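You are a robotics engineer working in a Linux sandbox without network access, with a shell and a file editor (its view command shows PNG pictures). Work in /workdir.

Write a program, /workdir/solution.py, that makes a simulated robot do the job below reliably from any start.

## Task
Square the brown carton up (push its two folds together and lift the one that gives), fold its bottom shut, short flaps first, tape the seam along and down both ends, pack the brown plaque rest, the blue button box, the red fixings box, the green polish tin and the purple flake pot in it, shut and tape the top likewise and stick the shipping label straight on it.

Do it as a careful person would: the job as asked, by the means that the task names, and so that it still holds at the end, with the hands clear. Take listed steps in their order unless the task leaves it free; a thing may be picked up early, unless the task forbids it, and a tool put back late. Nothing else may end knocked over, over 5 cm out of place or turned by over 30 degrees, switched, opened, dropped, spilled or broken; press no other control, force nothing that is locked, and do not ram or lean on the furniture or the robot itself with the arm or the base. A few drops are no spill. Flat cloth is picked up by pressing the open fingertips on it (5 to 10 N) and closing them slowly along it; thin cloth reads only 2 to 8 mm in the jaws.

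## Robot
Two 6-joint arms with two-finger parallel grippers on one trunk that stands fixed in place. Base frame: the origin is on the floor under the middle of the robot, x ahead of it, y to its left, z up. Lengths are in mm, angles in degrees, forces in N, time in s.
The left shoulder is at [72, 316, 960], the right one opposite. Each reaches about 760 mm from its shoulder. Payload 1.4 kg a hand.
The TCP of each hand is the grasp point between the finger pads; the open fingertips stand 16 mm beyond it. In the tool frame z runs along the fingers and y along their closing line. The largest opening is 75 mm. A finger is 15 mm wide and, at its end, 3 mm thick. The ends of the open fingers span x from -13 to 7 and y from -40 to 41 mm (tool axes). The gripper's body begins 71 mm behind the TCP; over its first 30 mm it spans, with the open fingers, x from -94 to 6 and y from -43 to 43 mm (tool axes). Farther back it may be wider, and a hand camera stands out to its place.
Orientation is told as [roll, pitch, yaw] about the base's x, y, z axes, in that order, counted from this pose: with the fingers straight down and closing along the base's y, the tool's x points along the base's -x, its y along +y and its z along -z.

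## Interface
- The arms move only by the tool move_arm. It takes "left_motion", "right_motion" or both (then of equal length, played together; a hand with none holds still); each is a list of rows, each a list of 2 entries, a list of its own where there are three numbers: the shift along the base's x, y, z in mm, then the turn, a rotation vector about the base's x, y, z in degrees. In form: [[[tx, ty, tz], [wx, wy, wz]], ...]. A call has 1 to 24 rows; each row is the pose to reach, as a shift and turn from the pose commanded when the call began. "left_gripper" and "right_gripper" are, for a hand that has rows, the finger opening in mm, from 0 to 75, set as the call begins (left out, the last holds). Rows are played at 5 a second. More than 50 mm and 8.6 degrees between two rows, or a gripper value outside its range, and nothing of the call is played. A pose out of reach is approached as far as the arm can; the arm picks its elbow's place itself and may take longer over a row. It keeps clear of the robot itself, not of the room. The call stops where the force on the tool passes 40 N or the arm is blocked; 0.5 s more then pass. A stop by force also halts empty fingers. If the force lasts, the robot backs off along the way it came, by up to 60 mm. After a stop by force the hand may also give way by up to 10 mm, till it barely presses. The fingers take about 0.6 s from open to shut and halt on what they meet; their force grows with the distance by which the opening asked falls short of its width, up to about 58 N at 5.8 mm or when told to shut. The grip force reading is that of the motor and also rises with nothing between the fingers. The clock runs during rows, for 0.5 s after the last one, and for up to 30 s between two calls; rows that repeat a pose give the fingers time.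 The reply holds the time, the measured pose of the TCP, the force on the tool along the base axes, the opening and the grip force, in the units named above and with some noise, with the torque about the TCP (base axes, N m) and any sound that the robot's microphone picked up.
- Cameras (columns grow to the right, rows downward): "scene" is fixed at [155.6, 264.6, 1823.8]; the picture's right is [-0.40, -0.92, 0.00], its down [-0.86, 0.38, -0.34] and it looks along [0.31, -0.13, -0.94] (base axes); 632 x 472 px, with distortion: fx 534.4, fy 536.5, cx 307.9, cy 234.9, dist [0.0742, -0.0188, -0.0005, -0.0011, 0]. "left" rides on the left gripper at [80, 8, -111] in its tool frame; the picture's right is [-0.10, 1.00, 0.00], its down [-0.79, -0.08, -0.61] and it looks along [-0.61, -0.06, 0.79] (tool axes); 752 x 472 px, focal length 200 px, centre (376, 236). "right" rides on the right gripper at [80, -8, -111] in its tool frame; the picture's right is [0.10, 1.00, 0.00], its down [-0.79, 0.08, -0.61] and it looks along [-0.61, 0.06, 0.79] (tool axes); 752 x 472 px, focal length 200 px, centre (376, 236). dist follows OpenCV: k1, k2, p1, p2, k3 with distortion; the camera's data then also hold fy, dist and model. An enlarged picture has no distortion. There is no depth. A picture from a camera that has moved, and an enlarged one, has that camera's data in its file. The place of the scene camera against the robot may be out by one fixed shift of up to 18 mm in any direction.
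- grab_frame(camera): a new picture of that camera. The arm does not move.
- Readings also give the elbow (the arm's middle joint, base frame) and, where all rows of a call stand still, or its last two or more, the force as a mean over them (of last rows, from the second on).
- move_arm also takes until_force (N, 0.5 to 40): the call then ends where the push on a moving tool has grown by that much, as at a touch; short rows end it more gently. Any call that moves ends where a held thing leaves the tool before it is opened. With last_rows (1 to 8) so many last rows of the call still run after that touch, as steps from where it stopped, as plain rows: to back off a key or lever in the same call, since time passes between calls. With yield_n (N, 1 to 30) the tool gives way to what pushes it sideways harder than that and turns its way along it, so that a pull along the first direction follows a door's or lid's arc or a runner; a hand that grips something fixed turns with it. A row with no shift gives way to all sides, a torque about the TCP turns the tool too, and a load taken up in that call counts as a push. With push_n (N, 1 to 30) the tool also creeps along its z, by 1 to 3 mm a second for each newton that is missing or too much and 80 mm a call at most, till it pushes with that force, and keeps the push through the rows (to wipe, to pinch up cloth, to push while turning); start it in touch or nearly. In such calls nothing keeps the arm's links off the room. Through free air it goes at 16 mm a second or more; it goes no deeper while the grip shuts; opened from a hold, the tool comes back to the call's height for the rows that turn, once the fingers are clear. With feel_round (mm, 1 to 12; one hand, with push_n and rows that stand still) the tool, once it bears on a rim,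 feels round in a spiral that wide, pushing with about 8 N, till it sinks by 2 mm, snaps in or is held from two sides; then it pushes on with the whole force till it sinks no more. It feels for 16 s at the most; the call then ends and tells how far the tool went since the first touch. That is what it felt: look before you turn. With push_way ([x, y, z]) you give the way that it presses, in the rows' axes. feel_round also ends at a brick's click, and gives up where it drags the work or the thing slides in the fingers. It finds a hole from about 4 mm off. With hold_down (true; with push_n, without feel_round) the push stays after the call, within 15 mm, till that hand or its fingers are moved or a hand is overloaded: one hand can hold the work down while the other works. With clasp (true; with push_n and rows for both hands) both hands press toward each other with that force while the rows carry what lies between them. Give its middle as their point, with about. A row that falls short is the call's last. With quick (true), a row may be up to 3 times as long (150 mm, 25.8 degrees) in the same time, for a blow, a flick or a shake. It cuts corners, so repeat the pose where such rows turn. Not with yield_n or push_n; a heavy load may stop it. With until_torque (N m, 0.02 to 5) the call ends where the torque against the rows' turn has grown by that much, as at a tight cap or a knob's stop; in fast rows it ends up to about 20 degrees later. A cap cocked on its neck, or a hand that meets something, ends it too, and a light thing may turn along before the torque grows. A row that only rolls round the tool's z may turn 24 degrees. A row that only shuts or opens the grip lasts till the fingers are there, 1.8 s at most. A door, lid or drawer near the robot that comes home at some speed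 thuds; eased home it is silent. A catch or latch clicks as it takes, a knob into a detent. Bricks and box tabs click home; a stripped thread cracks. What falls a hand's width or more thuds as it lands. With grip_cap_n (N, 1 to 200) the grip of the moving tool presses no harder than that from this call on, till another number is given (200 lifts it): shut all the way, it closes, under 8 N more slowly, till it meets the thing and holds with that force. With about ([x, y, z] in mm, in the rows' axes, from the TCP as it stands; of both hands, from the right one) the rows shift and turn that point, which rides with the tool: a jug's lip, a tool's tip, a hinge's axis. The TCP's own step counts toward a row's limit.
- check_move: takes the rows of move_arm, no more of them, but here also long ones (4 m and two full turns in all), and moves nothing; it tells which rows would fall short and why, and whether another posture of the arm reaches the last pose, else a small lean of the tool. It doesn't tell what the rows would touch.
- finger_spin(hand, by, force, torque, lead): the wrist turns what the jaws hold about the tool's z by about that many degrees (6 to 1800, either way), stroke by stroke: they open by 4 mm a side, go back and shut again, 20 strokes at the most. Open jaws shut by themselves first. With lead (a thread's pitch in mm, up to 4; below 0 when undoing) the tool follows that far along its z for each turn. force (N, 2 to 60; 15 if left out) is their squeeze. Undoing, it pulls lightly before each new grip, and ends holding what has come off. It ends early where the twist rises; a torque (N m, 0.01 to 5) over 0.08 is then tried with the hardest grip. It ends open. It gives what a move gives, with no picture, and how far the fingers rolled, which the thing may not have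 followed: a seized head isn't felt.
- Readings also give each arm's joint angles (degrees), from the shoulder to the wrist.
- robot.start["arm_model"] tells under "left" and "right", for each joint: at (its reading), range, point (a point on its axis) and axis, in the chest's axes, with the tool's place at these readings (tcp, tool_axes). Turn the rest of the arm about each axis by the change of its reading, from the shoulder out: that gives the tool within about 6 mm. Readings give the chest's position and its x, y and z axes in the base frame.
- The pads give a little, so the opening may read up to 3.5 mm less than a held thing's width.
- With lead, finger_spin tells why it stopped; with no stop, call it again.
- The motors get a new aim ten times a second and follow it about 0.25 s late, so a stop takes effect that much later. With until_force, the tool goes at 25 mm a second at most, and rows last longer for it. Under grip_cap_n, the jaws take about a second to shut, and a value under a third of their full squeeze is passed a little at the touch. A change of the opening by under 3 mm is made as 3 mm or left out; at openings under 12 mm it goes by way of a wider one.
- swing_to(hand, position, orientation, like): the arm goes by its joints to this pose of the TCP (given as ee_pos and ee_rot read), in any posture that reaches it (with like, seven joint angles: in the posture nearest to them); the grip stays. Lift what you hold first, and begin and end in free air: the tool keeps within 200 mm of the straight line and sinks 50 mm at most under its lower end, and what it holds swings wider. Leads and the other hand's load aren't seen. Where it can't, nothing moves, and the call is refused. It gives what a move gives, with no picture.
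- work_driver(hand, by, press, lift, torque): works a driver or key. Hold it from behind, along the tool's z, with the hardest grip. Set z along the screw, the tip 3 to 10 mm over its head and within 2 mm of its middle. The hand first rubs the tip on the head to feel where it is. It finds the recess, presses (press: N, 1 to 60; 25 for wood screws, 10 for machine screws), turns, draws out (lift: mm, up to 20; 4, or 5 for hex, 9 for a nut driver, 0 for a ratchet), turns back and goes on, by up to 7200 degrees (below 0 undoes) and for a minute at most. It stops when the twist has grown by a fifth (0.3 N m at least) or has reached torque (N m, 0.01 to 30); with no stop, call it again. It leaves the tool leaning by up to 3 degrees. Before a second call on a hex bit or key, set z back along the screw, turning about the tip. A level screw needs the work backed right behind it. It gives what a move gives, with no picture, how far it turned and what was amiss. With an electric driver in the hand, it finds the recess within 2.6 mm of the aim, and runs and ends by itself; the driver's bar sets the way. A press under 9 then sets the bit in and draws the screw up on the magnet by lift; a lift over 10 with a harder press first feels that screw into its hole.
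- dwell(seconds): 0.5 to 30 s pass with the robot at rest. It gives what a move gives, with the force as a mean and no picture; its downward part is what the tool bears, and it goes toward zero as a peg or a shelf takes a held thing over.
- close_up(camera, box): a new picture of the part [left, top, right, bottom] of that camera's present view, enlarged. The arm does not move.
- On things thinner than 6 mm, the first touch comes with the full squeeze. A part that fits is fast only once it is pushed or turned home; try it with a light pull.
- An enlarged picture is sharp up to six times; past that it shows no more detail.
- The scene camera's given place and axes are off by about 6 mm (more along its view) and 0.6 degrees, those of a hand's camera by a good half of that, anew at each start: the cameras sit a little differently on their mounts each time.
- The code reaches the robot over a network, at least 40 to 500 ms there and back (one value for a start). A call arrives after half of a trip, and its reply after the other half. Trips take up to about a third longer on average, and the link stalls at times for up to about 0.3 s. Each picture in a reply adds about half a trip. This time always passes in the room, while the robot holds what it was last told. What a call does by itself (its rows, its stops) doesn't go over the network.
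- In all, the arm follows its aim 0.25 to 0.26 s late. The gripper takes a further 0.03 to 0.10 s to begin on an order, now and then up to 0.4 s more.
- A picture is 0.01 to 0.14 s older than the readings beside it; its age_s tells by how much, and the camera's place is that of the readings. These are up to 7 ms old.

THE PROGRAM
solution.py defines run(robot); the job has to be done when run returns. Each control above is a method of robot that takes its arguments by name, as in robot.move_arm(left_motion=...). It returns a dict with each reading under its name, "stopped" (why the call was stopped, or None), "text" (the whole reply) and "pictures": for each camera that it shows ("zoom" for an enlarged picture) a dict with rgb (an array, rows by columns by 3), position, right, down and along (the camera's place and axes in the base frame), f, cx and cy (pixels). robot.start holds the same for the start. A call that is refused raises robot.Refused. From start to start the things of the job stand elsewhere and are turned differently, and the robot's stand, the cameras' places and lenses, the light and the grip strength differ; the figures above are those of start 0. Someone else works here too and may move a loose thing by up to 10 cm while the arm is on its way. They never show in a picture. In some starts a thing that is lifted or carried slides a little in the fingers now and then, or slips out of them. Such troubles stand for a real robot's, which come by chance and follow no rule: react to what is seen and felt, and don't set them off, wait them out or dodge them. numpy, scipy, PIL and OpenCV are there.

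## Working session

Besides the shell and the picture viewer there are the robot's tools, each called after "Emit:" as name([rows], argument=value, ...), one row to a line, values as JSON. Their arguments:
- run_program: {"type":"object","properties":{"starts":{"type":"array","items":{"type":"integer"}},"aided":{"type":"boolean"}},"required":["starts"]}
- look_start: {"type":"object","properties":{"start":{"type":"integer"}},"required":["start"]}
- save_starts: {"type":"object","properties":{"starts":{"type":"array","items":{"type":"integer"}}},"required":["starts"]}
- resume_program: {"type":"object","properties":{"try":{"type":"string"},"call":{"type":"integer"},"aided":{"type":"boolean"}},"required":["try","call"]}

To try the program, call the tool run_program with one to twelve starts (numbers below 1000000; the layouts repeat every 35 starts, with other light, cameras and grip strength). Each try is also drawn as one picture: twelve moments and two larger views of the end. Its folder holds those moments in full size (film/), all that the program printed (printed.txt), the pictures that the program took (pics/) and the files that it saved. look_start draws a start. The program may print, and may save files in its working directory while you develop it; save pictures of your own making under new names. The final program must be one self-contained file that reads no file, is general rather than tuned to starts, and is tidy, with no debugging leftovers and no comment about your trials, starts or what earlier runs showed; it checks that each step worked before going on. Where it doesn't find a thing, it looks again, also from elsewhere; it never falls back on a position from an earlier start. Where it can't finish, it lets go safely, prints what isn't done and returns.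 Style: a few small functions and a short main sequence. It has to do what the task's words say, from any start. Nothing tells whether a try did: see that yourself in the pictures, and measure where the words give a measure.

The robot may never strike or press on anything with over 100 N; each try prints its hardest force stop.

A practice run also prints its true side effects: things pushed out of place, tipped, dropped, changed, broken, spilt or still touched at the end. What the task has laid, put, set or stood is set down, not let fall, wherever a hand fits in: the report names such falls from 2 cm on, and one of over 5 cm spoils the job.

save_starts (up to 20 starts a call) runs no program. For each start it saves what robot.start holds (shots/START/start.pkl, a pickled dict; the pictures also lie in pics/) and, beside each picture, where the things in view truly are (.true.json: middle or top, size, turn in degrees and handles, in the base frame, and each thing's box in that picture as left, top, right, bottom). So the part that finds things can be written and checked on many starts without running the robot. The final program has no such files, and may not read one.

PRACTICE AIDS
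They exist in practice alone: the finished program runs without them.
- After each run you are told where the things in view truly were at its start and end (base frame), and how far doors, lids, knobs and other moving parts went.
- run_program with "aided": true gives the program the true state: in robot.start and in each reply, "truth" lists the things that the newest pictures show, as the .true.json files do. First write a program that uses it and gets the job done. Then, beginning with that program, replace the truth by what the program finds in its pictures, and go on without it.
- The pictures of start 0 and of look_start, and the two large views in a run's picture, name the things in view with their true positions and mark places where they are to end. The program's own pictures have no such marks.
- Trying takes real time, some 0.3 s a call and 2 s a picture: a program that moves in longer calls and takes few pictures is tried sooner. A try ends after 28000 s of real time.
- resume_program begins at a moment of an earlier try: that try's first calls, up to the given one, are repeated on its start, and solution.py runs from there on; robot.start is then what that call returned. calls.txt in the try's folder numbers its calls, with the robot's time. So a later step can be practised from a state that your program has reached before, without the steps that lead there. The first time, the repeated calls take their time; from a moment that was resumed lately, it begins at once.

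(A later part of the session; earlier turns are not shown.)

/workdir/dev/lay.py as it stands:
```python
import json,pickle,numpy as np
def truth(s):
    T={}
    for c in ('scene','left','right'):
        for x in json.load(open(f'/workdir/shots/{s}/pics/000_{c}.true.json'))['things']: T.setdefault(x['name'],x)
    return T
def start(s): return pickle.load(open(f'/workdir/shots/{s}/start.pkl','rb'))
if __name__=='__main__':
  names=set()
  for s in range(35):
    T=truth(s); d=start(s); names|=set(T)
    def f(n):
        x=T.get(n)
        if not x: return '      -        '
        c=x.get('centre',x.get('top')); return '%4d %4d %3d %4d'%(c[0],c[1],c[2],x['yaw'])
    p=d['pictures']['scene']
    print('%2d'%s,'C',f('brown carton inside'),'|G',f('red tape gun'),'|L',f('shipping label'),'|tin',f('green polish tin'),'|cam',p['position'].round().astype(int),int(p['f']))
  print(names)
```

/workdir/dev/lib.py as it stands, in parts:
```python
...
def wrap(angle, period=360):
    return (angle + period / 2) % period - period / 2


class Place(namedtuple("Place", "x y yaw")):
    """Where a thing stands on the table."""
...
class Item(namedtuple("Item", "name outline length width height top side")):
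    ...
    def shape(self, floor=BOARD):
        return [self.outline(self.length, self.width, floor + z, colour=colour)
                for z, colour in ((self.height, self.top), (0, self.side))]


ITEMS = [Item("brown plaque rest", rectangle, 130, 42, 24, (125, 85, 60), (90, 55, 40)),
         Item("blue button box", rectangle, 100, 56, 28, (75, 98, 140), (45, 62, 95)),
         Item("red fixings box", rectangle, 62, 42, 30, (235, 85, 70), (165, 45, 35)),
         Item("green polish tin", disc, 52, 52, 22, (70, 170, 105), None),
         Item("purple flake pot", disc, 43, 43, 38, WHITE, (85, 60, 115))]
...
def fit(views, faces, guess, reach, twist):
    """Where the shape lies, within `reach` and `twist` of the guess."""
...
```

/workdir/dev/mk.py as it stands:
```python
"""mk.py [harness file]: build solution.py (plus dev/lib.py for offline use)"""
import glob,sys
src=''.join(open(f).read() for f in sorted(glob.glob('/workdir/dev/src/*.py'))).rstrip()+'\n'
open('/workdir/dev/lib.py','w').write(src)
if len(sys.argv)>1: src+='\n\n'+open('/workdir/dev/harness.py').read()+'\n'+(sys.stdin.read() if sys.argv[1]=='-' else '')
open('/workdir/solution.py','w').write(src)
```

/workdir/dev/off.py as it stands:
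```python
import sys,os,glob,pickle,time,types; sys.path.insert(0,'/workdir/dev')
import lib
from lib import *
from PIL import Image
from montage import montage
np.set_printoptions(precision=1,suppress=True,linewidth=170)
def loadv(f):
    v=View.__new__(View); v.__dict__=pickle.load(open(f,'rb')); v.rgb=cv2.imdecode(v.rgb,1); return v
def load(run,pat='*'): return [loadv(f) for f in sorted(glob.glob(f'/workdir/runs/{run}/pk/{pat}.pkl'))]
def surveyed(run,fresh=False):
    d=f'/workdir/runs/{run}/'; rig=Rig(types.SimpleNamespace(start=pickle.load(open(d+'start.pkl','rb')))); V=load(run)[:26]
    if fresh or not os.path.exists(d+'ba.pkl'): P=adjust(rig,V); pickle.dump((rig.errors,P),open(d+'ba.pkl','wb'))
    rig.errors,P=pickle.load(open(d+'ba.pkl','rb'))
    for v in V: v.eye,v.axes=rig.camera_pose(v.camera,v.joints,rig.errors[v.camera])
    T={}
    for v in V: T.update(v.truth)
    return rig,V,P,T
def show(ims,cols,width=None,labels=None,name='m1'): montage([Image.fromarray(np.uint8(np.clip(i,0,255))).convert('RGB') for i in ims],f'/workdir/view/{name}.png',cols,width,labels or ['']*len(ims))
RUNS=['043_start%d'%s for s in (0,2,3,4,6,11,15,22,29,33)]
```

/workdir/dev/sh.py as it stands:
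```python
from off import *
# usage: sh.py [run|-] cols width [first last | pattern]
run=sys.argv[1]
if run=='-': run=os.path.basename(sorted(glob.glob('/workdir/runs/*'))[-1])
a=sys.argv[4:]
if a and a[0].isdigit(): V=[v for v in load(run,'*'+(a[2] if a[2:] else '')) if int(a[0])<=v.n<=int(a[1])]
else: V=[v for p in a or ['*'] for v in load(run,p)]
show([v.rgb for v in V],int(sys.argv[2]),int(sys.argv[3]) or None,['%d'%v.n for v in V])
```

```bash
cd /workdir; ./G 072_start17 380 392 | cut -c1-200; ./L 'SEE.*tape gun -15' | grep -v '##' | wc -l;  ./L 'SEE.*tape gun 0' | grep -v '##' | wc -l; ./G 072_start2 332 357; cd dev; python sh.py 072_start17 3 600 '356*' '359*' '361*' '380*' '381*' '382*'
```

```text
SEE 382 t852 carton 78 [557. -70.8 -95.5] off [111.5 -26.4 -18.1] s0.14 cpu3 true [600 -114 792] yaw -95 tilt 90 bt53 ft42 rt87 rw89
 . 383 t856 locate:769 l [305 269 420] e[5 -1 0] F[-1 0 -2] w0 r [301 -269 421] e[1 1 1] F[-2 2 -3] w55
SEE 386 t856 carton 78 [632. -85.2 -90.3] off [186.5 -40.8 -12.9] s0.23 cpu8 yaw -95 tilt 90 bt53
 . 387 t866 locate:769 l [372 270 441] e[2 0 1] F[-1 -1 -2] w0 r [371 -275 441] e[1 -5 1] F[0 1 -3] w55
SEE 390 t866 carton 50 [593.6 -115.8 -4.1] off [148.1 -71.4 73.3] s1.01 cpu27 yaw -95 tilt 90 bt53 rt87
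== 390 t866 real 1326 bring
 . 391 t897 slide:952 l [604 32 92] e[0 5 0] F[0 0 2] w0 r [581 -262 91] e[-3 -3 -1] F[-6 2 1] w0
 . 392 t903 slide:953 l [524 92 84] e[22 5 -8] F[11 6 1] w0 r [360 -92 94] e[33 -4 2] F[-1 -6 1] w0
41
32
SEE 332 t716 carton 90 [443.8 -44.4 -78. ] off [-0.6 0.6 -0.3] s1.16 cpu1 true [443 -41 792] yaw -168 tilt 90 bb90 bt88 fb90 ft90 lt90 rt90 rw89
== 332 t716 real 1046 take_gun
 . 333 t720 take_gun:1067 r [296 -377 215] e[-1 1 1] F[0 0 2] w55
SEE 334 t720 tape gun -15 [367.4 -371.3 -6.6] off [13.5 -5.1 -0.3] s1.62 cpu1
 . 335 t724 take_gun:1071 r [303 -380 32] e[-8 3 3] F[-2 2 12] w54
 . 336 t726 take_gun:1072 r [304 -382 31] e[-7 1 2] F[-4 3 14] w22
 HANDLE 337 9355 0.34 0
 . 338 t729 take_gun:1074 r [311 -383 246] e[0 0 2] F[1 0 -6] w22
 HANDLE 339 9442 0.08 2
 . 340 t733 run_tape:1094 r [588 -235 150] e[-1 -9 -2] F[0 -1 -3] w22
 . 341 t734 run_tape:1095 r [600 -11 157] e[5 1 10] F[-7 1 -5] w22
 . 342 t737 run_tape:1096 l [434 -54 99] e[-2 1 -10] F[3 1 14] w0 r [591 -13 49] e[-1 0 10] F[-1 0 -2] w22
 . 343 t741 run_tape:1097 l [440 -50 101] e[4 4 -8] F[-4 -6 12] w0 r [575 -18 94] e[-1 -1 -3] F[0 2 -4] w22
 . 344 t745 run_tape:1098 l [434 -54 99] e[-2 0 -10] F[2 2 15] w0 r [501 -34 113] e[8 0 -6] F[2 -1 4] w22
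 . 345 t748 run_tape:1099 l [415 4 100] e[-9 2 -9] F[0 5 18] w0
 . 346 t753 run_tape:1100 l [415 4 100] e[-8 2 -9] F[-1 6 17] w0 r [302 -76 113] e[-5 -2 20] F[0 -1 -3] w22
 . 347 t754 run_tape:1100 l [415 4 100] e[-8 2 -9] F[-2 6 18] w0 r [306 -79 85] e[-1 -5 -8] F[-1 0 -4] w22
 . 348 t757 run_tape:1101 l [399 -5 98] e[-24 -8 -11] F[6 2 15] w0 r [321 -77 64] e[9 -4 2] F[-7 -2 -2] w22
 NOTE 349 ['heard: rip, snap, rip, snap']
 . 349 t759 run_tape:1102 l [401 -5 98] e[-23 -7 -11] F[5 0 16] w0 r [347 -69 69] e[35 3 22] F[-9 -2 -3] w22
 . 350 t761 run_tape:1103 l [408 -1 101] e[-16 -4 -8] F[-2 -5 11] w0 r [295 -79 137] e[5 -2 0] F[0 0 -6] w22
 . 351 t764 run_tape:1104 l [427 102 186] e[3 0 -3] F[0 -1 -3] w0 r [578 -225 152] e[-10 1 0] F[-5 1 -4] w22
 . 352 t768 put_back:366 r [361 -374 246] e[0 2 2] F[1 -1 -5] w22
 . 353 t772 put_back:367 r [293 -378 49] e[-5 0 3] F[-1 1 -2] w22
 . 354 t773 put_back:369 r [291 -377 44] e[-6 1 0] F[-1 0 -3] w22
 . 355 t775 put_back:370 r [295 -378 44] e[-2 0 0] F[-2 1 1] w55
 . 356 t776 put_back:371 r [305 -381 213] e[8 -3 -1] F[1 2 0] w55
 . 357 t779 stand_back:571 l [332 269 369] e[2 -1 -1] F[1 -1 -2] w0 r [332 -272 369] e[2 -2 -1] F[-1 0 -2] w55
```

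View /workdir/view/m1.png

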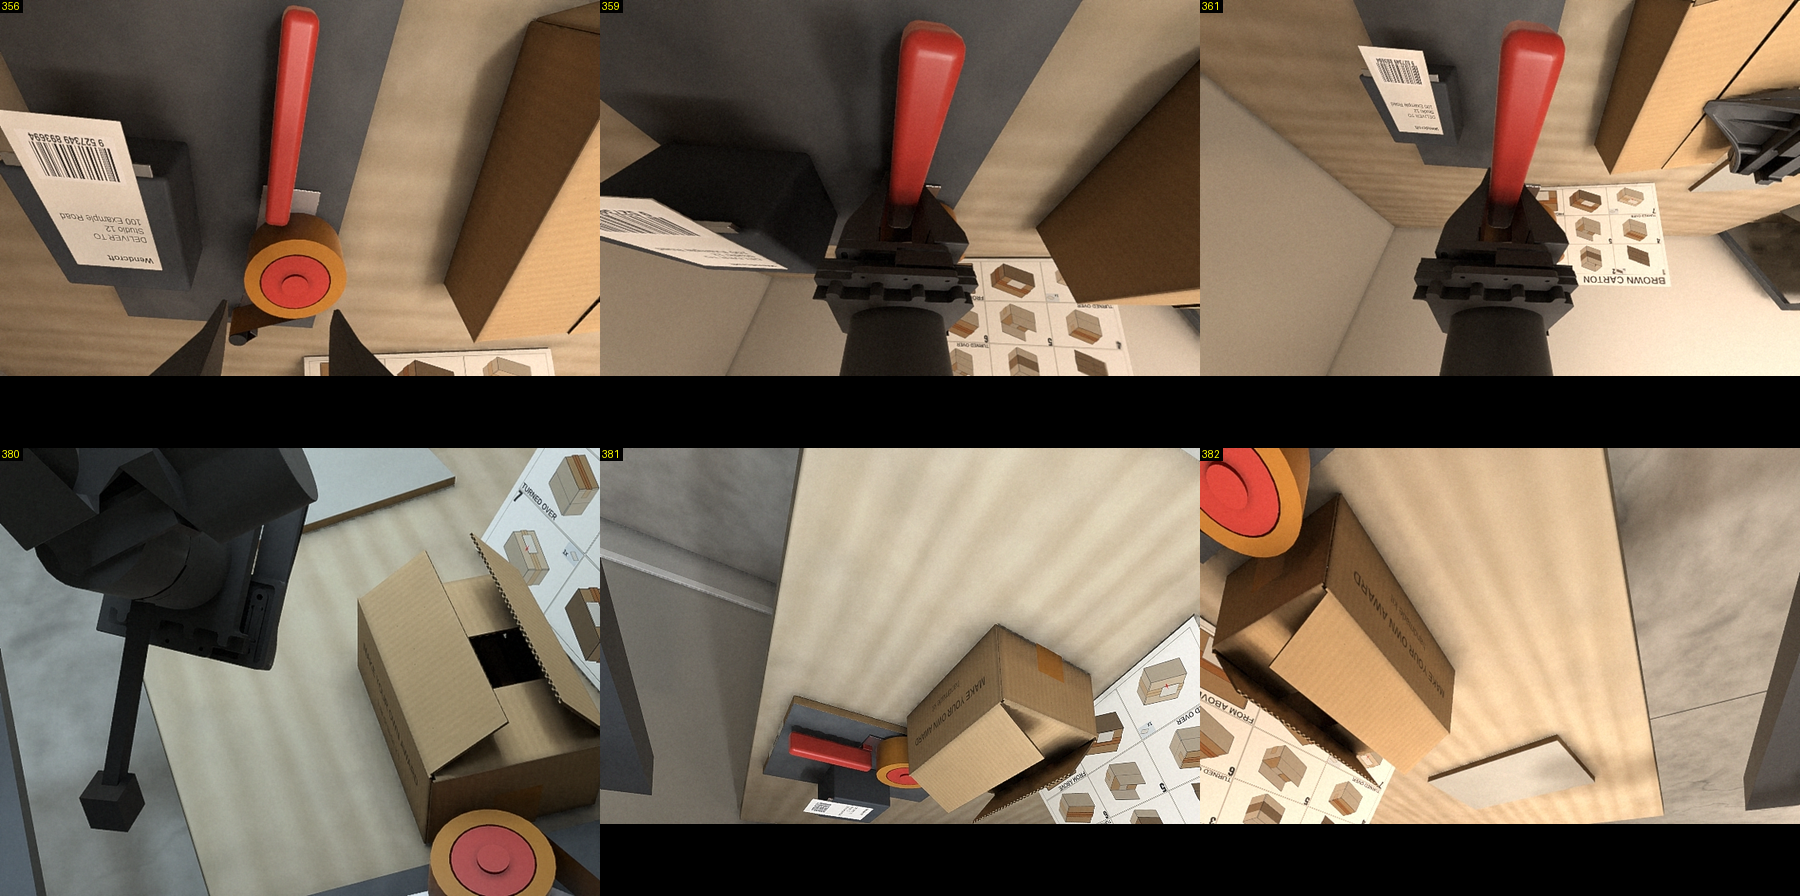

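```bash
cd /workdir; cat dev/dry.py; ./G 072_start15 308 318 250; ./G 072_start20 123 160 | grep -v -E "slide|stand_back|fold_long"
```

```text
"""kinematic dry run over the layouts: worst IK miss and clearance per primitive"""
from off import *
import lay,inspect,collections
def tp(T,n):
    x=T[n]; p=Place(*x['centre'][:2],x['yaw'])
    if n=='brown carton': p=p.moved(85,0,90)
    if n in('packing board','shipping label','label feeder'): p=p.moved(0,0,90)
    return p
def hand_pts(h,q,w):
    p,R,O,A=chain(h,q); s=SIDE[h]
    P=[(x,y*k,z) for k in (1,-1) for x,y,z in ((7,w/2+23,-53),(-25,w/2+7,-13),(-50,w/2+16,-35),(-95,w/2+23,-55),(-94,43,-73),(-94,43,-88),(6,43,-73),(6,43,-88))]+[(87+a,8*s+b,-124+c) for a in(-14,14) for b in(-14,14) for c in(-14,14)]
    P=np.array(P)@R.T+p; n=s*A[4]
    return np.r_[np.c_[P,np.zeros(len(P))],[[*(O[5]+n*k),29] for k in (0,65)],[[*(p+R@vec(-44,0,-115)),28]],[[*O[3],30]]]
def boxd(P,pl,sx,sy,z0,z1):
    d=(P[:,:3]-pl.at(z=(z0+z1)/2))@pl.axes; e=abs(d)-vec(sx,sy,z1-z0)/2
    return (np.linalg.norm(np.maximum(e,0),axis=1)+np.minimum(e.max(1),0)-P[:,3]).min()
def cyld(P,c,r,z1):
    e=np.c_[np.hypot(*(P[:,:2]-c[:2]).T)-r,P[:,2]-z1]; return (np.linalg.norm(np.maximum(e,0),axis=1)+np.minimum(e.max(1),0)-P[:,3]).min()
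class Dry(Rig):
    fake=0
    def call(s,c,**k): return dict(text='',stopped=None)
    def width(s,h): return s.fake
    def where(s,h,at=None): return ZERO
    def span(s): return 400 if s.stage=='prise' else 0
    def solve(s,h,aim):
        q=Rig.solve(s,h,aim); L=s.load; s.load={}; q0=Rig.solve(s,h,aim._replace(force=ZERO)) if aim.force.any() or L else q; s.load=L
        p,R=s.true_pose(h,q0); s.note('lean',-np.linalg.norm(turn_of(R@aim.axes.T))*(aim.force.any() or aim.point[2]<150),h[0]); s.note('miss',-np.linalg.norm(p+R@aim.at-aim.point),h[0]); return q0
    def note(s,k,v,what):
        o=s.res[s.stage].get(k)
        if o is None or v<o[0]: s.res[s.stage][k]=(v,what)
    def play(s,paths,grip=None,rest=0,**k):
        for h,path in paths.items():
            if grip is not None: s.w[h]=grip
            for g in path:
                for q in np.linspace(s.joints[h],g,2+int(abs(g-s.joints[h]).max()/8))[1:]:
                    P=hand_pts(h,q,s.w[h]); P[:,2]-=740
                    for n,f in s.obs.items():
                        if n not in s.skip: s.note('gap',f(P),h[0]+':'+n[:9])
                s.joints[h]=g
def dry(n,only=None):
    T=lay.truth(n); rig=Dry(types.SimpleNamespace(start=lay.start(n))); rig.res=collections.defaultdict(dict); rig.w={'left':0,'right':0}; rig.skip=set()
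    b=Bench.__new__(Bench); b.carton=tp(T,'brown carton') if 'brown carton' in T else Place(450,20,0); b.label=tp(T,'shipping label'); b.board=b.label.moved(45,72); b.gun=b.label.moved(43,157); b.items={i:tp(T,i.name) for i in ITEMS}
    ob=tp(T,'order board') if 'order board' in T else Place(*np.mean([p[:2] for p in b.items.values()],0),b.items[ITEMS[0]].yaw).moved(12,-5)
    b.order=ob; b.plan({11:395,6:359,27:355,8:345}.get(n,min(b.board.x-210,325)),700); only==['plan'] and print(n,vec(*b.flat),'%.0f'%b.ease_of_opening(b.flat),vec(*b.spot)); rig.obs={'table':lambda P:(P[:,2]-P[:,3]).min(),'oboard':lambda P:boxd(P,ob,200,320,0,15),'roll':lambda P:cyld(P,b.gun.at(39,10),55,73),'roller':lambda P:cyld(P,b.gun.at(135,-35),25,73),'handle':lambda P:boxd(P,b.gun.moved(-92,-18),121,21,0,58),
      'feeder':lambda P:boxd(P,b.label.moved(14),142,120,0,91),'plate':lambda P:boxd(P,Place(0,0,0),280,800,100,160)}
    for i,p in b.items.items(): rig.obs[i.name]=lambda P,i=i,p=p:boxd(P,p,i.length,i.width,0,15+i.height)
    def st(name,f,*a,skip=(),back=True):
        if only and not any(o in name for o in only): return
        rig.stage=name; rig.skip=set(skip); f(rig,*a)
        if back: stand_back(rig,b.spot.y)
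    rig.stage='_'; stand_back(rig,b.spot.y)
    def fake(rig,name,shapes,guess,*a,**k): return list(shapes)[-1],guess
    lib.locate=fake
    def dn(rig,item,place,_f=draw_nearer):
        new=_f(rig,item,place); rig.nd=getattr(rig,'nd',{}); rig.nd[item]=rig.nd.get(item,0)+1; rig.note('drag',-rig.nd[item],''); return new
    lib.draw_nearer=dn; lib.handle_outline=lambda r:np.ones(3,bool)
    st('drag',drag_flat,b.carton,b.flat); base=b.flat.moved(0,85); st('prise',prise,base); b.carton=b.spot._replace(x=np.clip(b.spot.x,b.flat.x-40,b.flat.x+40)); st('overbend',overbend,base,18,b.carton,5)
    st('turn1',stand_bottom_up,b)
    for fl,k in ((BOTTOM_UP,'B'),(UPRIGHT,'U')):
        lib.locate=fake; b.carton=b.spot
        st('short'+k,fold_short_flaps,b,fl); st('bring'+k,bring,b,fl,OPEN,b.taping); b.carton=b.taping; st('long'+k,fold_long_flaps,b,fl,back=False); rig.fake=21
        st('gun'+k,take_gun,b,back=False); st('tape'+k,run_tape,b.carton.moved(yaw=90),fl+105,skip=('roll','roller','handle'),back=False); st('ret'+k,Rig.put_back,'right')
        if k=='B':
            st('upright',stand_upright,b); b.carton=b.spot=b.packing; st('spread',spread_flaps,b)
            for i in sorted(ITEMS,key=lambda i:np.hypot(b.items[i].x-60,b.items[i].y-300)):
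                rig.fake=i.width; del rig.obs[i.name]; rig.obs['carton']=lambda P:min(boxd(P,b.spot,177,247,0,191),boxd(P,b.spot,170,320,150,185)); lib.locate=fake
                st('take '+i.name[:4],take_item,b,i,back=False)
                for j,(x,y,sx,sy,z) in enumerate(((85,0,4,240,191),(-85,0,4,240,191),(0,120,170,4,108),(0,-120,170,4,108))): rig.obs['wall%d'%j]=lambda P,a=(b.spot.moved(x,y),sx,sy,0,z):boxd(P,*a)
                def flapd(P):
                    d=P[:,:3]-b.spot.at(); u=np.c_[abs(d[:,1])-120,d[:,2]-106]; t=np.clip(u@vec(sin(35),cos(35)),0,85); sg=np.where((u@vec(-cos(35),sin(35))<0)&(t>0)&(t<85),-1,1)
                    return (sg*np.linalg.norm(u-t[:,None]*vec(sin(35),cos(35)),axis=1)-P[:,3]+1e3*((abs(d[:,0])>90)|(u[:,0]>60))).min()
                rig.obs['flap']=flapd
                st('put '+i.name[:4],put_item,b.spot,i,30,skip=['carton'])
                for j in ['carton','flap']+['wall%d'%j for j in range(4)]: del rig.obs[j]
    del rig.res['_']
    return dict(rig.res)
def verbose(n,only):
    mv=Rig.move; sw=Rig.swing
    def rep(s,f):
        s.res[s.stage]={}; f(); r=s.res[s.stage]
        if r['lean'][0]<-4 or r['gap'][0]<10:
            h={'l':'left','r':'right'}[r['lean' if r['lean'][0]<-4 else 'gap'][1][0]]; P=hand_pts(h,s.joints[h],s.w[h]); P[:,2]-=740; o=[f for k,f in s.obs.items() if k[:9]==r['gap'][1][2:]][0]
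            print(n,s.stage,h[0],s.aim[h].point.round(),'q',s.joints[h].round(),'lean %d gap %d %s pt%d'%(r['lean'][0],*r['gap'],np.argmin([o(P[i:i+1]) for i in range(len(P))])))
    def move(s,left=(),right=(),**k):
        for i in range(max(len(left),len(right))): rep(s,lambda:mv(s,left[i:i+1],right[i:i+1],**k))
    Dry.move=move; Dry.swing=lambda s,**k:rep(s,lambda:sw(s,**k)); dry(n,only)
if sys.argv[1:] and sys.argv[1].isdigit(): verbose(int(sys.argv[1]),sys.argv[2:])
elif __name__=='__main__':
    from multiprocessing import Pool
    R=Pool(2).starmap(dry,[(n,sys.argv[1:]) for n in range(35)])
    for st in R[0]:
        out='%-10s'%st
        for k,lim in (('gap',12),('lean',-3),('miss',-2),('drag',0)):
            L=sorted((r[st][k][0],n,r[st][k][1]) for n,r in enumerate(R) if k in r[st] and r[st][k][0]<lim)
            if L: out+=' | %s(%d): '%(k,len(L))+' '.join('%d#%d%s'%x for x in L[:4])
        print(out)
SEE 308 t740 carton 90 [434.8 -43.9 -78. ] off [-2.9 1.7 0.3] s0.88 cpu1 true [441 -41 792] yaw -168 tilt 90 bb90 bt88 fb90 ft90 lt90 rt90 rw89
== 308 t740 real 1091 take_gun
 . 309 t745 take_gun:1067 r [270 -337 215] e[-3 3 1] F[1 -1 1] w55
SEE 310 t745 tape gun -15 [335.4 -322. -0.6] off [8. 0. -0.3] s1.52 cpu1
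 NOTE 311 ["right hand out of reach, approached as far as the arm can: row 8 (row 8: the arm would meet the robot's body; short by 8.0 mm and 0.0 degrees)"]
 . 311 t749 take_gun:1071 r [274 -336 40] e[-6 4 11] F[0 -2 1] w55
Backing off: a pose is out of reach
 . 312 t751 draw_back:399 l [401 3 190] e[-12 15 -36] F[1 -1 -1] w0
 . 313 t753 draw_back:399 r [281 -339 247] e[15 -3 -2] F[-2 0 0] w55
 . 314 t756 stand_back:571 l [325 289 331] e[-5 19 -39] F[0 0 -1] w0 r [336 -275 365] e[6 -5 -5] F[-1 0 -2] w55
SEE 123 t291 carton 90 [448. -44.3 -78.8] off [-2.7 0. -1.1] s0.67 cpu1 true [446 -45 876] yaw -168 tilt 90 bb90 fb88 lb90 rb90 rw88
== 123 t291 real 517 take_gun
 . 124 t296 take_gun:1067 r [397 -329 213] e[-3 2 -1] F[-2 0 0] w55
SEE 125 t296 tape gun 0 [454.5 -320. -3.9] off [-2.3 -1.1 1.7] s1.76 cpu2
 . 126 t300 take_gun:1071 r [395 -332 45] e[-3 2 1] F[0 0 1] w55
 . 127 t302 take_gun:1072 r [396 -334 45] e[-3 0 1] F[-5 2 3] w22
 HANDLE 128 9950 0.00 0
 . 129 t305 take_gun:1074 r [396 -330 246] e[-2 4 2] F[0 -1 -7] w22
 HANDLE 130 8925 0.10 0
 NOTE 131 ['heard: thud', 'stopped in row 6 (right hand): the held thing left the tool; the commanded pose is now the measured one']
 . 131 t308 run_tape:1094 r [618 -360 249] e[28 -132 14] F[0 1 -1] w0
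Backing off: stopped in row 6 (right hand): the held thing left the tool; the commanded pose is now the measured one
 . 132 t309 draw_back:399 l [434 -19 222] e[4 -1 -3] F[1 -1 0] w0
 . 133 t310 draw_back:399 r [434 -278 298] e[1 -2 -3] F[0 0 -2] w0
SEE 139 t315 carton 50 [444.7 4.7 -76.7] off [-3.3 49. 2. ] s0.83 cpu2 true [443 5 876] yaw -167 tilt 90 bb53 fb52 ft2 lb88 rb88 rw88
== 139 t315 real 561 bring
SEE 146 t330 carton 0 [450.1 -43.4 -78.8] off [5.1 1.6 2.2] s0.64 cpu1 true [448 -43 876] yaw -167 tilt 90 bb53 bt1 fb52 lb88 rb88 rw87
SEE 155 t355 carton 90 [450.1 -47.3 -79.1] off [0. -4. -0.3] s0.52 cpu2 true [449 -48 876] yaw -167 tilt 90 bb90 fb88 ft-2 lb90 rb90 rw87
== 155 t355 real 605 take_gun
 . 156 t360 take_gun:1067 r [399 -332 213] e[-1 0 -1] F[-3 1 -1] w55
SEE 157 t360 tape gun 0 [513.8 -191.8 -15.5] off [57. 127.1 -9.9] s0.42 cpu1
 . 158 t363 locate:769 r [371 -331 263] e[1 0 -1] F[0 1 -2] w55
SEE 159 t363 tape gun -15 [515.3 -170.3 -10.2] off [58.5 148.7 -4.6] s0.75 cpu5
 . 160 t370 locate:769 r [443 -334 284] e[3 -3 0] F[-4 0 -2] w55
```

```bash
cd /workdir; ./G 072_start20 160 164; cd dev; python sh.py 072_start20 3 600 '130*' '157*' '159*' '161*' '137*' '139*'; cd ..; cat runs/072_start20/printed.txt | head; ./G 072_start12 386 412 | tail -14
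```

```text
 . 160 t370 locate:769 r [443 -334 284] e[3 -3 0] F[-4 0 -2] w55
SEE 161 t370 tape gun -15 [517.3 -165.2 -14.7] off [60.5 153.7 -9.1] s0.80 cpu12
Giving up: the tape gun is not to be seen. Not done: shut and tape its bottom, stand it upright, pack it, shut and tape its top, label it.
EXC failed ['run:1356', 'g:1414', 'shut_bottom:1142', 'shut_and_tape:1131', 'g:1414', 'take_gun:1068', 'locate:774']
== 161 t370 real 646 failed
 . 162 t384 draw_back:399 l [436 -14 229] e[6 -2 2] F[1 0 0] w0
 . 163 t386 draw_back:399 r [429 -332 329] e[1 -1 -4] F[1 0 0] w55
 . 164 t389 stand_back:571 l [332 269 370] e[2 -1 0] F[2 -1 0] w0 r [330 -272 369] e[0 -2 -1] F[1 0 1] w55
== 164 t389 real 665 end
 NOTE 403 ['heard: rip, snap']
 . 403 t974 run_tape:1102 l [407 -10 100] e[-22 -9 -9] F[8 1 14] w0 r [327 -68 67] e[12 7 20] F[-12 -1 0] w23
 . 404 t976 run_tape:1103 l [414 -7 102] e[-15 -5 -7] F[-1 -5 11] w0 r [295 -81 138] e[1 -2 1] F[0 1 -6] w22
 . 405 t979 run_tape:1104 l [432 98 186] e[4 0 -3] F[1 0 -2] w0 r [586 -237 152] e[-4 -4 0] F[-1 1 -3] w22
 . 406 t983 put_back:366 r [461 -359 250] e[0 0 6] F[-5 1 -7] w22
 NOTE 407 ['heard: thud', 'stopped in row 14 (right hand): the held thing left the tool; the commanded pose is now the measured one']
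 . 407 t987 put_back:367 r [423 -367 109] e[25 1 63] F[1 0 0] w0
Giving up: stopped in row 14 (right hand): the held thing left the tool; the commanded pose is now the measured one. Not done: shut and tape its top, label it.
EXC failed ['g:1414', 'shut_top:1147', 'shut_and_tape:1133', 'put_back:367', 'move:338', 'play:318', 'check:323']
== 407 t987 real 1469 failed
 . 408 t988 draw_back:399 l [421 139 225] e[3 1 -2] F[1 0 -2] w0
 . 409 t990 draw_back:399 r [423 -371 247] e[8 -4 -2] F[0 0 -1] w0
 . 410 t993 stand_back:571 l [331 268 370] e[1 -2 0] F[0 -1 -2] w0 r [330 -272 369] e[0 -2 -1] F[0 0 -1] w0
== 412 t995 real 1475 end
```

View /workdir/view/m1.png

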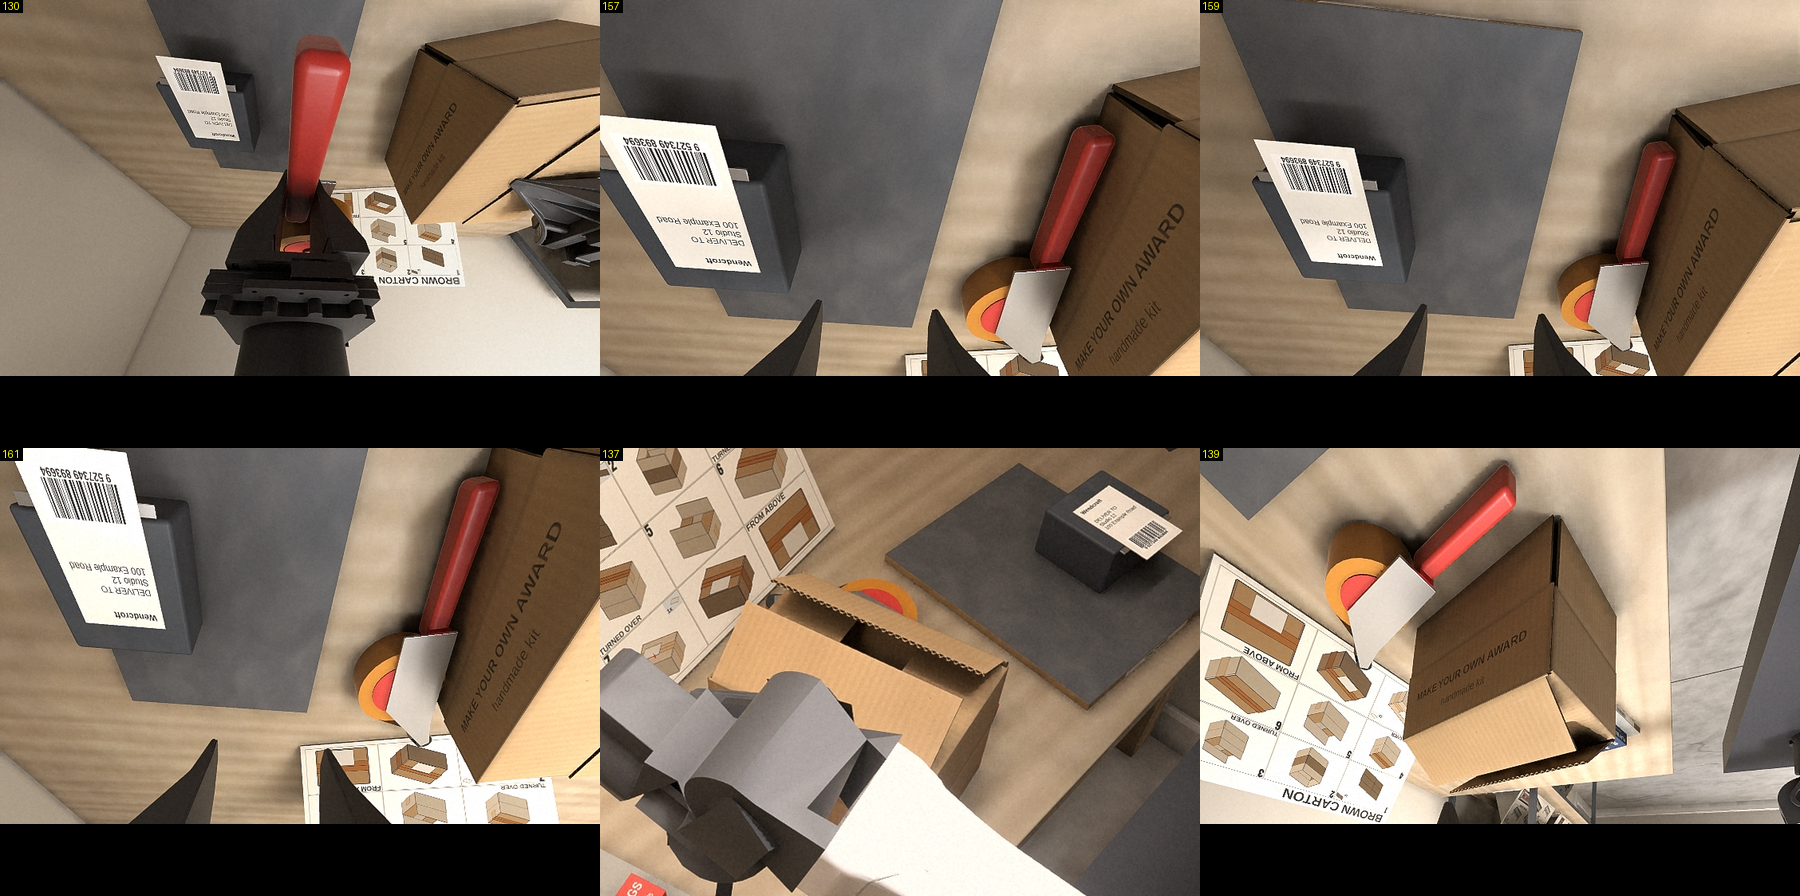

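```bash
cd /workdir; ./G 072_start2 125 133 230; ./G 072_start13 240 314 | grep -E "SEE|take_item:12(3|4)|draw_nearer|==" | cut -c1-170 | head -40
```

```text
SEE 125 t276 tape gun -15 [360.6 -366.9 -3.1] off [6.8 -0.6 3.2] s1.56 cpu1
 . 126 t280 take_gun:1071 r [294 -379 31] e[-10 2 2] F[-2 3 17] w54
 NOTE 127 ['stopped in row 1 (right hand): the force on the tool passed its limit at 40 N (the readings are from after the stop); the commanded pose is now the measured one']
 . 127 t281 take_gun:1072 r [297 -378 32] e[-8 4 3] F[0 3 7] w31
Backing off: stopped in row 1 (right hand): the force on the tool passed its limit at 40 N (the readings are from after the stop); the commanded pose is now the measured one
 . 128 t282 draw_back:399 l [430 -17 220] e[4 0 -4] F[0 0 0] w0
 . 129 t284 draw_back:399 r [297 -382 247] e[7 -4 -2] F[0 1 0] w32
 . 130 t287 stand_back:571 l [332 271 363] e[2 1 -7] F[1 -1 -1] w0 r [331 -275 368] e[1 -5 -2] F[-1 1 -2] w32
SEE 241 t526 carton -40 [421.2 -51.3 0.9] off [2.3 0.6 -0.2] s0.76 cpu3 true [423 -56 792] yaw -89 tilt 90 bt1 lt-37 rt-38 rw88
== 241 t526 real 827 take_item
SEE 243 t532 brown plaque rest lying [388.8 274.7 -86.8] off [-16.4 2.9 0.7] s1.32 cpu1 true [408.0, 270.0, 767.0] yaw 93.0 tilt 0
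 . 244 t536 take_item:1234 l [382 273 91] e[-6 -1 1] F[0 0 1] w66
 . 245 t538 take_item:1235 l [383 276 41] e[-5 1 11] F[-7 -5 31] w66
 . 246 t544 take_item:1236 l [397 277 41] e[9 3 11] F[-3 -4 26] w32
 . 247 t546 take_item:1238 l [382 278 42] e[-7 3 12] F[-8 -6 31] w74
 . 248 t548 take_item:1239 l [398 273 218] e[9 -1 -2] F[0 0 -1] w75
SEE 250 t551 brown plaque rest lying [391. 275.8 -86.8] off [2.3 1.2 0. ] s1.56 cpu1 true [411.0, 272.0, 767.0] yaw 93.0 tilt 0
 . 251 t556 take_item:1234 l [386 278 92] e[-5 2 2] F[0 0 1] w66
 . 252 t558 take_item:1235 l [386 280 41] e[-5 4 11] F[-6 -5 29] w65
 . 253 t564 take_item:1236 l [402 281 42] e[11 5 12] F[-2 -2 25] w32
 . 254 t566 take_item:1238 l [383 281 41] e[-8 5 11] F[-6 -4 28] w74
 . 255 t568 take_item:1239 l [400 276 218] e[9 0 -2] F[0 0 0] w75
SEE 257 t571 brown plaque rest lying [387.7 277.5 -86.8] off [-3.4 1.7 0. ] s1.61 cpu1 true [413.0, 274.0, 767.0] yaw 93.0 tilt 0
 . 258 t575 take_item:1234 l [383 279 94] e[-4 1 4] F[0 0 1] w66
 . 259 t578 take_item:1235 l [382 281 41] e[-5 4 11] F[-6 -5 31] w65
 . 260 t584 take_item:1236 l [400 283 41] e[12 5 11] F[-1 -4 28] w27
 . 261 t586 take_item:1238 l [381 282 41] e[-7 5 11] F[-7 -6 32] w74
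 . 262 t587 take_item:1239 l [395 278 217] e[8 0 -3] F[-1 1 -1] w74
SEE 264 t591 brown plaque rest lying [387.7 279.2 -87.5] off [0. 1.7 -0.7] s1.23 cpu0 true [415.0, 276.0, 767.0] yaw 93.0 tilt 0
 . 265 t595 take_item:1234 l [381 279 91] e[-6 -1 1] F[0 1 2] w66
 . 266 t597 take_item:1235 l [381 281 41] e[-7 2 11] F[-6 -6 32] w65
 . 267 t604 take_item:1236 l [400 283 40] e[13 4 10] F[-2 -4 26] w25
 . 268 t606 take_item:1238 l [379 282 41] e[-9 3 11] F[-8 -6 33] w74
 . 269 t607 take_item:1239 l [394 279 218] e[6 0 -2] F[0 0 0] w74
SEE 271 t610 brown plaque rest lying [387.7 280.3 -86.8] off [0. 1.1 0.7] s1.34 cpu1 true [416.0, 277.0, 767.0] yaw 93.0 tilt 0
 . 272 t615 take_item:1234 l [382 282 94] e[-5 1 4] F[0 0 1] w66
 . 273 t617 take_item:1235 l [383 284 42] e[-5 3 12] F[-5 -5 29] w65
 . 274 t623 take_item:1236 l [401 285 42] e[13 4 12] F[-1 -2 24] w24
 . 275 t625 take_item:1238 l [379 284 42] e[-8 4 12] F[-7 -6 30] w74
 . 276 t627 take_item:1239 l [395 280 219] e[7 -1 -1] F[1 0 -1] w74
SEE 278 t630 brown plaque rest lying [387.1 280.9 -86.8] off [-0.6 0.6 0. ] s1.33 cpu1 true [417.0, 278.0, 767.0] yaw 93.0 tilt 0
 . 279 t635 take_item:1234 l [380 281 93] e[-7 0 3] F[0 1 2] w66
 . 280 t637 take_item:1235 l [382 282 33] e[-5 1 3] F[-3 0 9] w66
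 . 281 t642 take_item:1236 l [398 282 32] e[11 1 2] F[2 0 6] w16
 . 282 t644 take_item:1238 l [374 281 34] e[-13 1 4] F[-6 -2 13] w74
 . 283 t645 take_item:1239 l [396 279 218] e[8 -2 -2] F[0 0 -1] w75
SEE 285 t648 brown plaque rest lying [396.7 280.3 -86.8] off [9.6 -0.6 0. ] s1.30 cpu0 true [423.0, 277.0, 767.0] yaw 93.0 tilt 0
 . 286 t653 take_item:1234 l [392 282 93] e[-4 1 3] F[-1 -1 1] w66
```

```bash
cd /workdir/dev; cat fitshow.py; cat vb.py; python fitshow.py 072_start13 243 285
```

```text
"""fitshow.py RUN N [N...]: views of a fit with the winning shape drawn; prints all states' scores"""
from off import *
def loadfit(run,n):
    ns,shapes,guess,reach,twist,st,pl,sc,name=pickle.load(open(f'/workdir/runs/{run}/pk/{n:03d}.fit','rb'))
    return [load(run,'%03d_*'%k)[0] for k in ns],shapes,Place(*guess),reach,twist,st,Place(*pl),sc,name
def draw(v,faces,pl,col=(0,255,0),im=None):
    im=v.rgb.copy() if im is None else im; pts=next(evidence(v,faces,pl,1))[0]
    for p in v.pixels(pts@pl.axes.T+pl.at()): cv2.circle(im,(int(round(p[0])),int(round(p[1]))),1,col,-1)
    return im
if __name__=='__main__':
    ims=[]
    for a in sys.argv[1:]:
        if not a.isdigit(): run=a; continue
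        V,shapes,guess,reach,twist,st,pl,sc,name=loadfit(run,int(a))
        print(run,a,name,[(s,vec(*p).round().tolist(),round(float(k),2),int(u)) for s,f in shapes.items() for p,k,u in [fit(V,f,guess,reach,twist)]])
        ims+=[draw(v,shapes[st],pl) for v in V]
    show(ims,len(V),500)
"""vision benchmark on saved carton fits: vb.py TAG [kinds]; shapes rebuilt from the current lib"""
from fitshow import *
from multiprocessing import Pool
import collections
def cases():
    out=[]
    for f in sorted(glob.glob('/workdir/runs/*/pk/*.fit')):
        run,n=f.split('/')[-3],int(f.split('/')[-1][:3])
        if int(run[:3])<57: continue
        ns,shapes,guess,reach,twist,st,pl,sc,name=pickle.load(open(f,'rb'))
        if name!='carton' or reach>120: continue
        T={}
        for k in ns: T.update(pickle.load(open(glob.glob(f'/workdir/runs/{run}/pk/{k:03d}_*.pkl')[0],'rb'))['truth'])
        W=[T[w] for w in('left wall','right wall') if w in T]
        if not W: continue
        shear=W[0]['now']; up=abs(W[0]['axis'][2])>.99; ly=abs(W[0]['axis'][2])<.03; z=W[0]['centre'][2]-740; K=list(shapes)
        floor=(BOTTOM_UP if z>100 else UPRIGHT)
        fl=lambda a,b:[x['now'] for m,x in T.items() if m.split()[0] in a and b in m]
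        shut=min(fl(('front','back'),'bottom') or [0])>85; end='bottom' if floor==BOTTOM_UP else 'top'
        c=None
        for a,b in (('left wall','right wall'),('carton','back wall')):
            if a in T and b in T: c=(vec(*T[a]['centre'])+T[b]['centre'])/2
        if not(up or ly): continue
        if ly and 'carton' in T and 4<T['carton']['tilt']<176: continue
        if 2 in K and ly: kind,true='shear',(shear,max(K))
        elif K[0] is False:
            if abs(shear-90)>6: continue
            if max(c[:,2].max() for c,_ in shapes[True])>250: kind,true='turn1',bool(up)
            else: kind,true='turn2',('side' if ly else 'bu' if floor==BOTTOM_UP else 'up')
        elif not up: continue
        else:
            s,l=fl(('left','right'),end),fl(('front','back'),end)
            if not s: s=[90]
            if not l: continue
            kind='spread' if min(s)<-20 else 'taped' if min(l)>85 and len(ns)==3 else 'held' if min(l)>80 else 'short' if max(s)>20 else 'open'
            true=(floor,np.mean(s),np.mean(l))
        out.append((run,n,kind,true,c))
    return out
def shapes_for(kind,true):
    if kind=='shear': return {k:v for k,v in SHEARS.items() if k<=true[1]}
    if kind=='turn1': return {False:SHEARS[90],True:standing(BOTTOM_UP)}
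    if kind=='turn2': return {'bu':taped(BOTTOM_UP),'side':lying(standing(UPRIGHT), UPRIGHT + DEPTH / 2),'up':standing(UPRIGHT)}
    f=true[0]
    if kind=='spread': return {0:standing(f),**SPREAD}
    if kind in('short','open'): return {a:standing(f,(a,0)) for a in ((0,50,72,79,85) if kind=='short' else (-38,0,50,85))}
    s={a:standing(f,(90,a)) for a in (0,50,90)}
    return s if kind=='held' else {**s,'taped':taped(f)}
def good(kind,true,k):
    if kind=='shear': return abs(k-true[0])<=9
    if kind[:4]=='turn': return k==true
    return {'spread':lambda:k<0,'short':lambda:k>70,'open':lambda:k==0,'held':lambda:k==90,'taped':lambda:k in(90,'taped')}[kind]()
def one(c):
    run,n,kind,true,ctr=c; V,_,guess,reach,twist,*_=loadfit(run,n)
    return {k:(tuple(p),s,u) for k,f in shapes_for(kind,true).items() for p,s,u in [lib.fit(V,f,guess,reach,twist)]}
def report(C,R):
    by=collections.defaultdict(list)
    for (run,n,kind,true,ctr),r in zip(C,R):
        G=[(s,k) for k,(p,s) in r.items() if good(kind,true,k)]
        if not G: continue
        g=max(G,key=lambda x:x[0]); b=max([(s,k) for k,(p,s) in r.items() if not good(kind,true,k)] or [(0,None)],key=lambda x:x[0])
        by[kind+('%d'%true[1] if kind=='shear' else '')].append((g[0]-b[0],g[0],run[1:3]+'_'+run[9:],n,g[1],b[1]))
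    for k,L in by.items():
        L.sort(key=lambda x:x[0]); print('%-9s n%3d score min %.2f med %.2f | margin med %.2f worst:'%(k,len(L),min(x[1] for x in L),np.median([x[1] for x in L]),np.median([x[0] for x in L])),' '.join('%.2f(%s:%d %s<%s)'%(x[0],*x[2:]) for x in L[:2]))
def main(kinds,every=1):
    f='/tmp/cases.pkl'
    if not os.path.exists(f): pickle.dump(cases(),open(f,'wb'))
    C=pickle.load(open(f,'rb')); C=[c for i,c in enumerate(C) if (not kinds or c[2] in kinds) and (c[2]!='shear' or c[3][1]>2 or i%5==0) and (c[2][:4] in('shea','turn','held') or i%3==0)][::every]
    cv2.setNumThreads(1); R=Pool(2).map(one,C,1); return C,R
if __name__=='__main__': pickle.dump(main(sys.argv[2:]),open('/tmp/vb_%s.pkl'%sys.argv[1],'wb'))
072_start13 243 brown plaque rest [('lying', [389.0, 275.0, -87.0], 1.32, 122)]
072_start13 285 brown plaque rest [('lying', [397.0, 280.0, -87.0], 1.29, 63)]
```

View /workdir/view/m1.png

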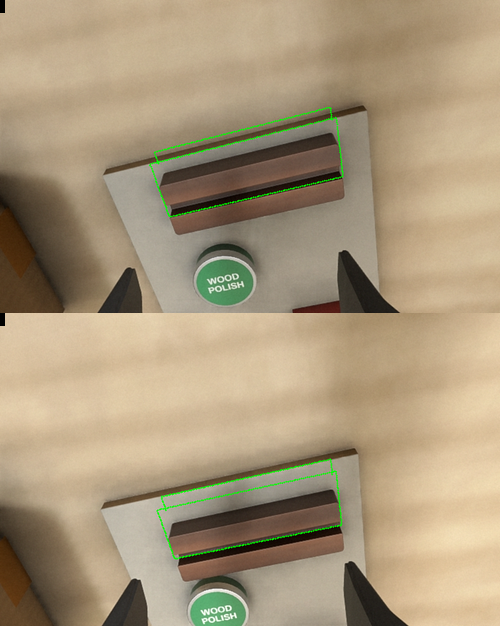

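```bash
cd /workdir/dev; python mk.py; cat > ib.py <<'E'
"""item fit benchmark on saved hand-camera views; truth brought into the run's frame by a rigid fit of the bench's first findings"""
from fitshow import *
from multiprocessing import Pool
import collections,lay
def frame(run):
    f=sorted(glob.glob(f'/workdir/runs/{run}/state_*.pkl'),key=lambda f:int(f.split('_')[-1][:-4]))[0]
    d,b,items,reply=pickle.load(open(f,'rb')); T=lay.truth(int(run.split('start')[1])%35)
    A=np.array([T[i.name]['centre'][:2] for i in ITEMS]+[T['shipping label']['centre'][:2]]); B=np.array([p[:2] for p in items]+[b['label'][:2]])
    a,c=A@(1,1j),B@(1,1j); r=((c-c.mean())*(a-a.mean()).conj()).sum(); r/=abs(r); return r,c.mean()-r*a.mean(),abs((a-a.mean())*r+c.mean()-c)
def cases():
    out=[]
    for d in sorted(glob.glob('/workdir/runs/*')):
        run=d.split('/')[-1]
        if int(run[:3])<60 or not glob.glob(d+'/state_*'): continue
        try: r,t,res=frame(run)
        except Exception as e: continue
        if res.max()>6: print(run,'bench residual',res); continue
        for f in sorted(glob.glob(d+'/pk/*.fit')):
            ns,shapes,guess,reach,twist,st,pl,sc,name=pickle.load(open(f,'rb')); n=ns[-1]
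            if name not in [i.name for i in ITEMS] or reach>120: continue
            g=glob.glob(f'{d}/pk/{n:03d}_left.pkl')
            if not g: continue
            x=pickle.load(open(g[0],'rb'))['truth'].get(name)
            if x and x['tilt']<3: p=r*(x['centre'][0]+1j*x['centre'][1])+t; out.append((run,n,name,guess,(p.real,p.imag,x['yaw']+np.angle(r,deg=True)),x['centre'][2]))
    return out
def one(c):
    run,n,name,guess,true,z=c; item=[i for i in lib.ITEMS if i.name==name][0]; V=load(run,'%03d_*'%n)
    p,s,u=lib.fit(V,item.shape(15*(z-item.height/2>747)),Place(*guess),115,item.twist); return p.x-true[0],p.y-true[1],wrap(p.yaw-true[2],180)*(item.twist>0),s
def main(names=''):
    f='/tmp/icases.pkl'
    if not os.path.exists(f): pickle.dump(cases(),open(f,'wb'))
    C=[c for c in pickle.load(open(f,'rb')) if names in c[2]]; cv2.setNumThreads(1); R=np.array(Pool(2).map(one,C,1))
    for i in ITEMS:
        k=[j for j,c in enumerate(C) if c[2]==i.name]
        if not k: continue
        e=np.hypot(*R[k,:2].T); print('%-18s n%d med %.1f score min %.2f med %.2f yaw %.0f bad:'%(i.name,len(k),np.median(e),R[k,3].min(),np.median(R[k,3]),abs(R[k,2]).max()),' '.join('%s:%d=%.0f'%(C[j][0][1:3]+'_'+C[j][0][9:],C[j][1],x) for j,x in zip(k,e) if x>6))
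if __name__=='__main__': main(*sys.argv[1:])
E
OMP_NUM_THREADS=1 python ib.py
```

```text
064_start11 bench residual [18.3  2.1  1.3  1.6  3.1 11.7]
065_start11 bench residual [18.3  2.1  1.3  1.6  3.1 11.7]
066_start11 bench residual [17.9  2.1  1.   1.5  2.9 12.2]
066_start14 bench residual [13.6  1.3  4.5  3.1  1.7  3.1]
066_start19 bench residual [ 1.8 11.9  2.6  2.3  2.4  8. ]
066_start7 bench residual [2.1 6.2 1.2 0.2 0.6 6.4]
069_start19 bench residual [ 1.8 11.9  2.6  2.3  2.4  8. ]
070_start11 bench residual [18.   2.7  1.2  1.3  3.1 10.7]
070_start14 bench residual [13.7  1.3  3.9  3.   2.1  3.6]
070_start19 bench residual [ 0.8 12.   2.4  2.8  2.4  7.9]
070_start7 bench residual [2.1 5.7 1.3 0.4 0.7 6.8]
072_start12 bench residual [ 9.2  2.3 28.2  6.5  4.1 11.1]
072_start15 bench residual [21.7  4.5  5.3  2.6  3.9  5.7]
072_start6 bench residual [1.7 1.8 2.8 1.6 0.6 7.1]
brown plaque rest  n27 med 7.0 score min 1.16 med 1.80 yaw 1 bad: 70_10:276=7 70_13:246=10 72_13:243=16 72_13:250=17 72_13:257=22 72_13:264=24 72_13:271=25 72_13:278=26 72_13:285=23 72_13:292=23 72_13:299=26 72_13:306=27 72_17:236=9 72_9:192=9
blue button box    n25 med 2.5 score min 0.83 med 2.07 yaw 88 bad: 63_9:268=93 70_1:235=113 70_10:292=42 70_10:295=12 70_10:298=14
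red fixings box    n30 med 3.1 score min 0.93 med 2.06 yaw 5 bad: 63_9:246=179 70_10:314=37 70_10:317=10 70_10:320=12
green polish tin   n15 med 2.3 score min 1.38 med 1.68 yaw 0 bad: 70_10:235=37 70_10:238=10
purple flake pot   n18 med 2.8 score min 1.67 med 2.04 yaw 0 bad: 70_10:254=46 70_10:257=10 70_10:260=12
```

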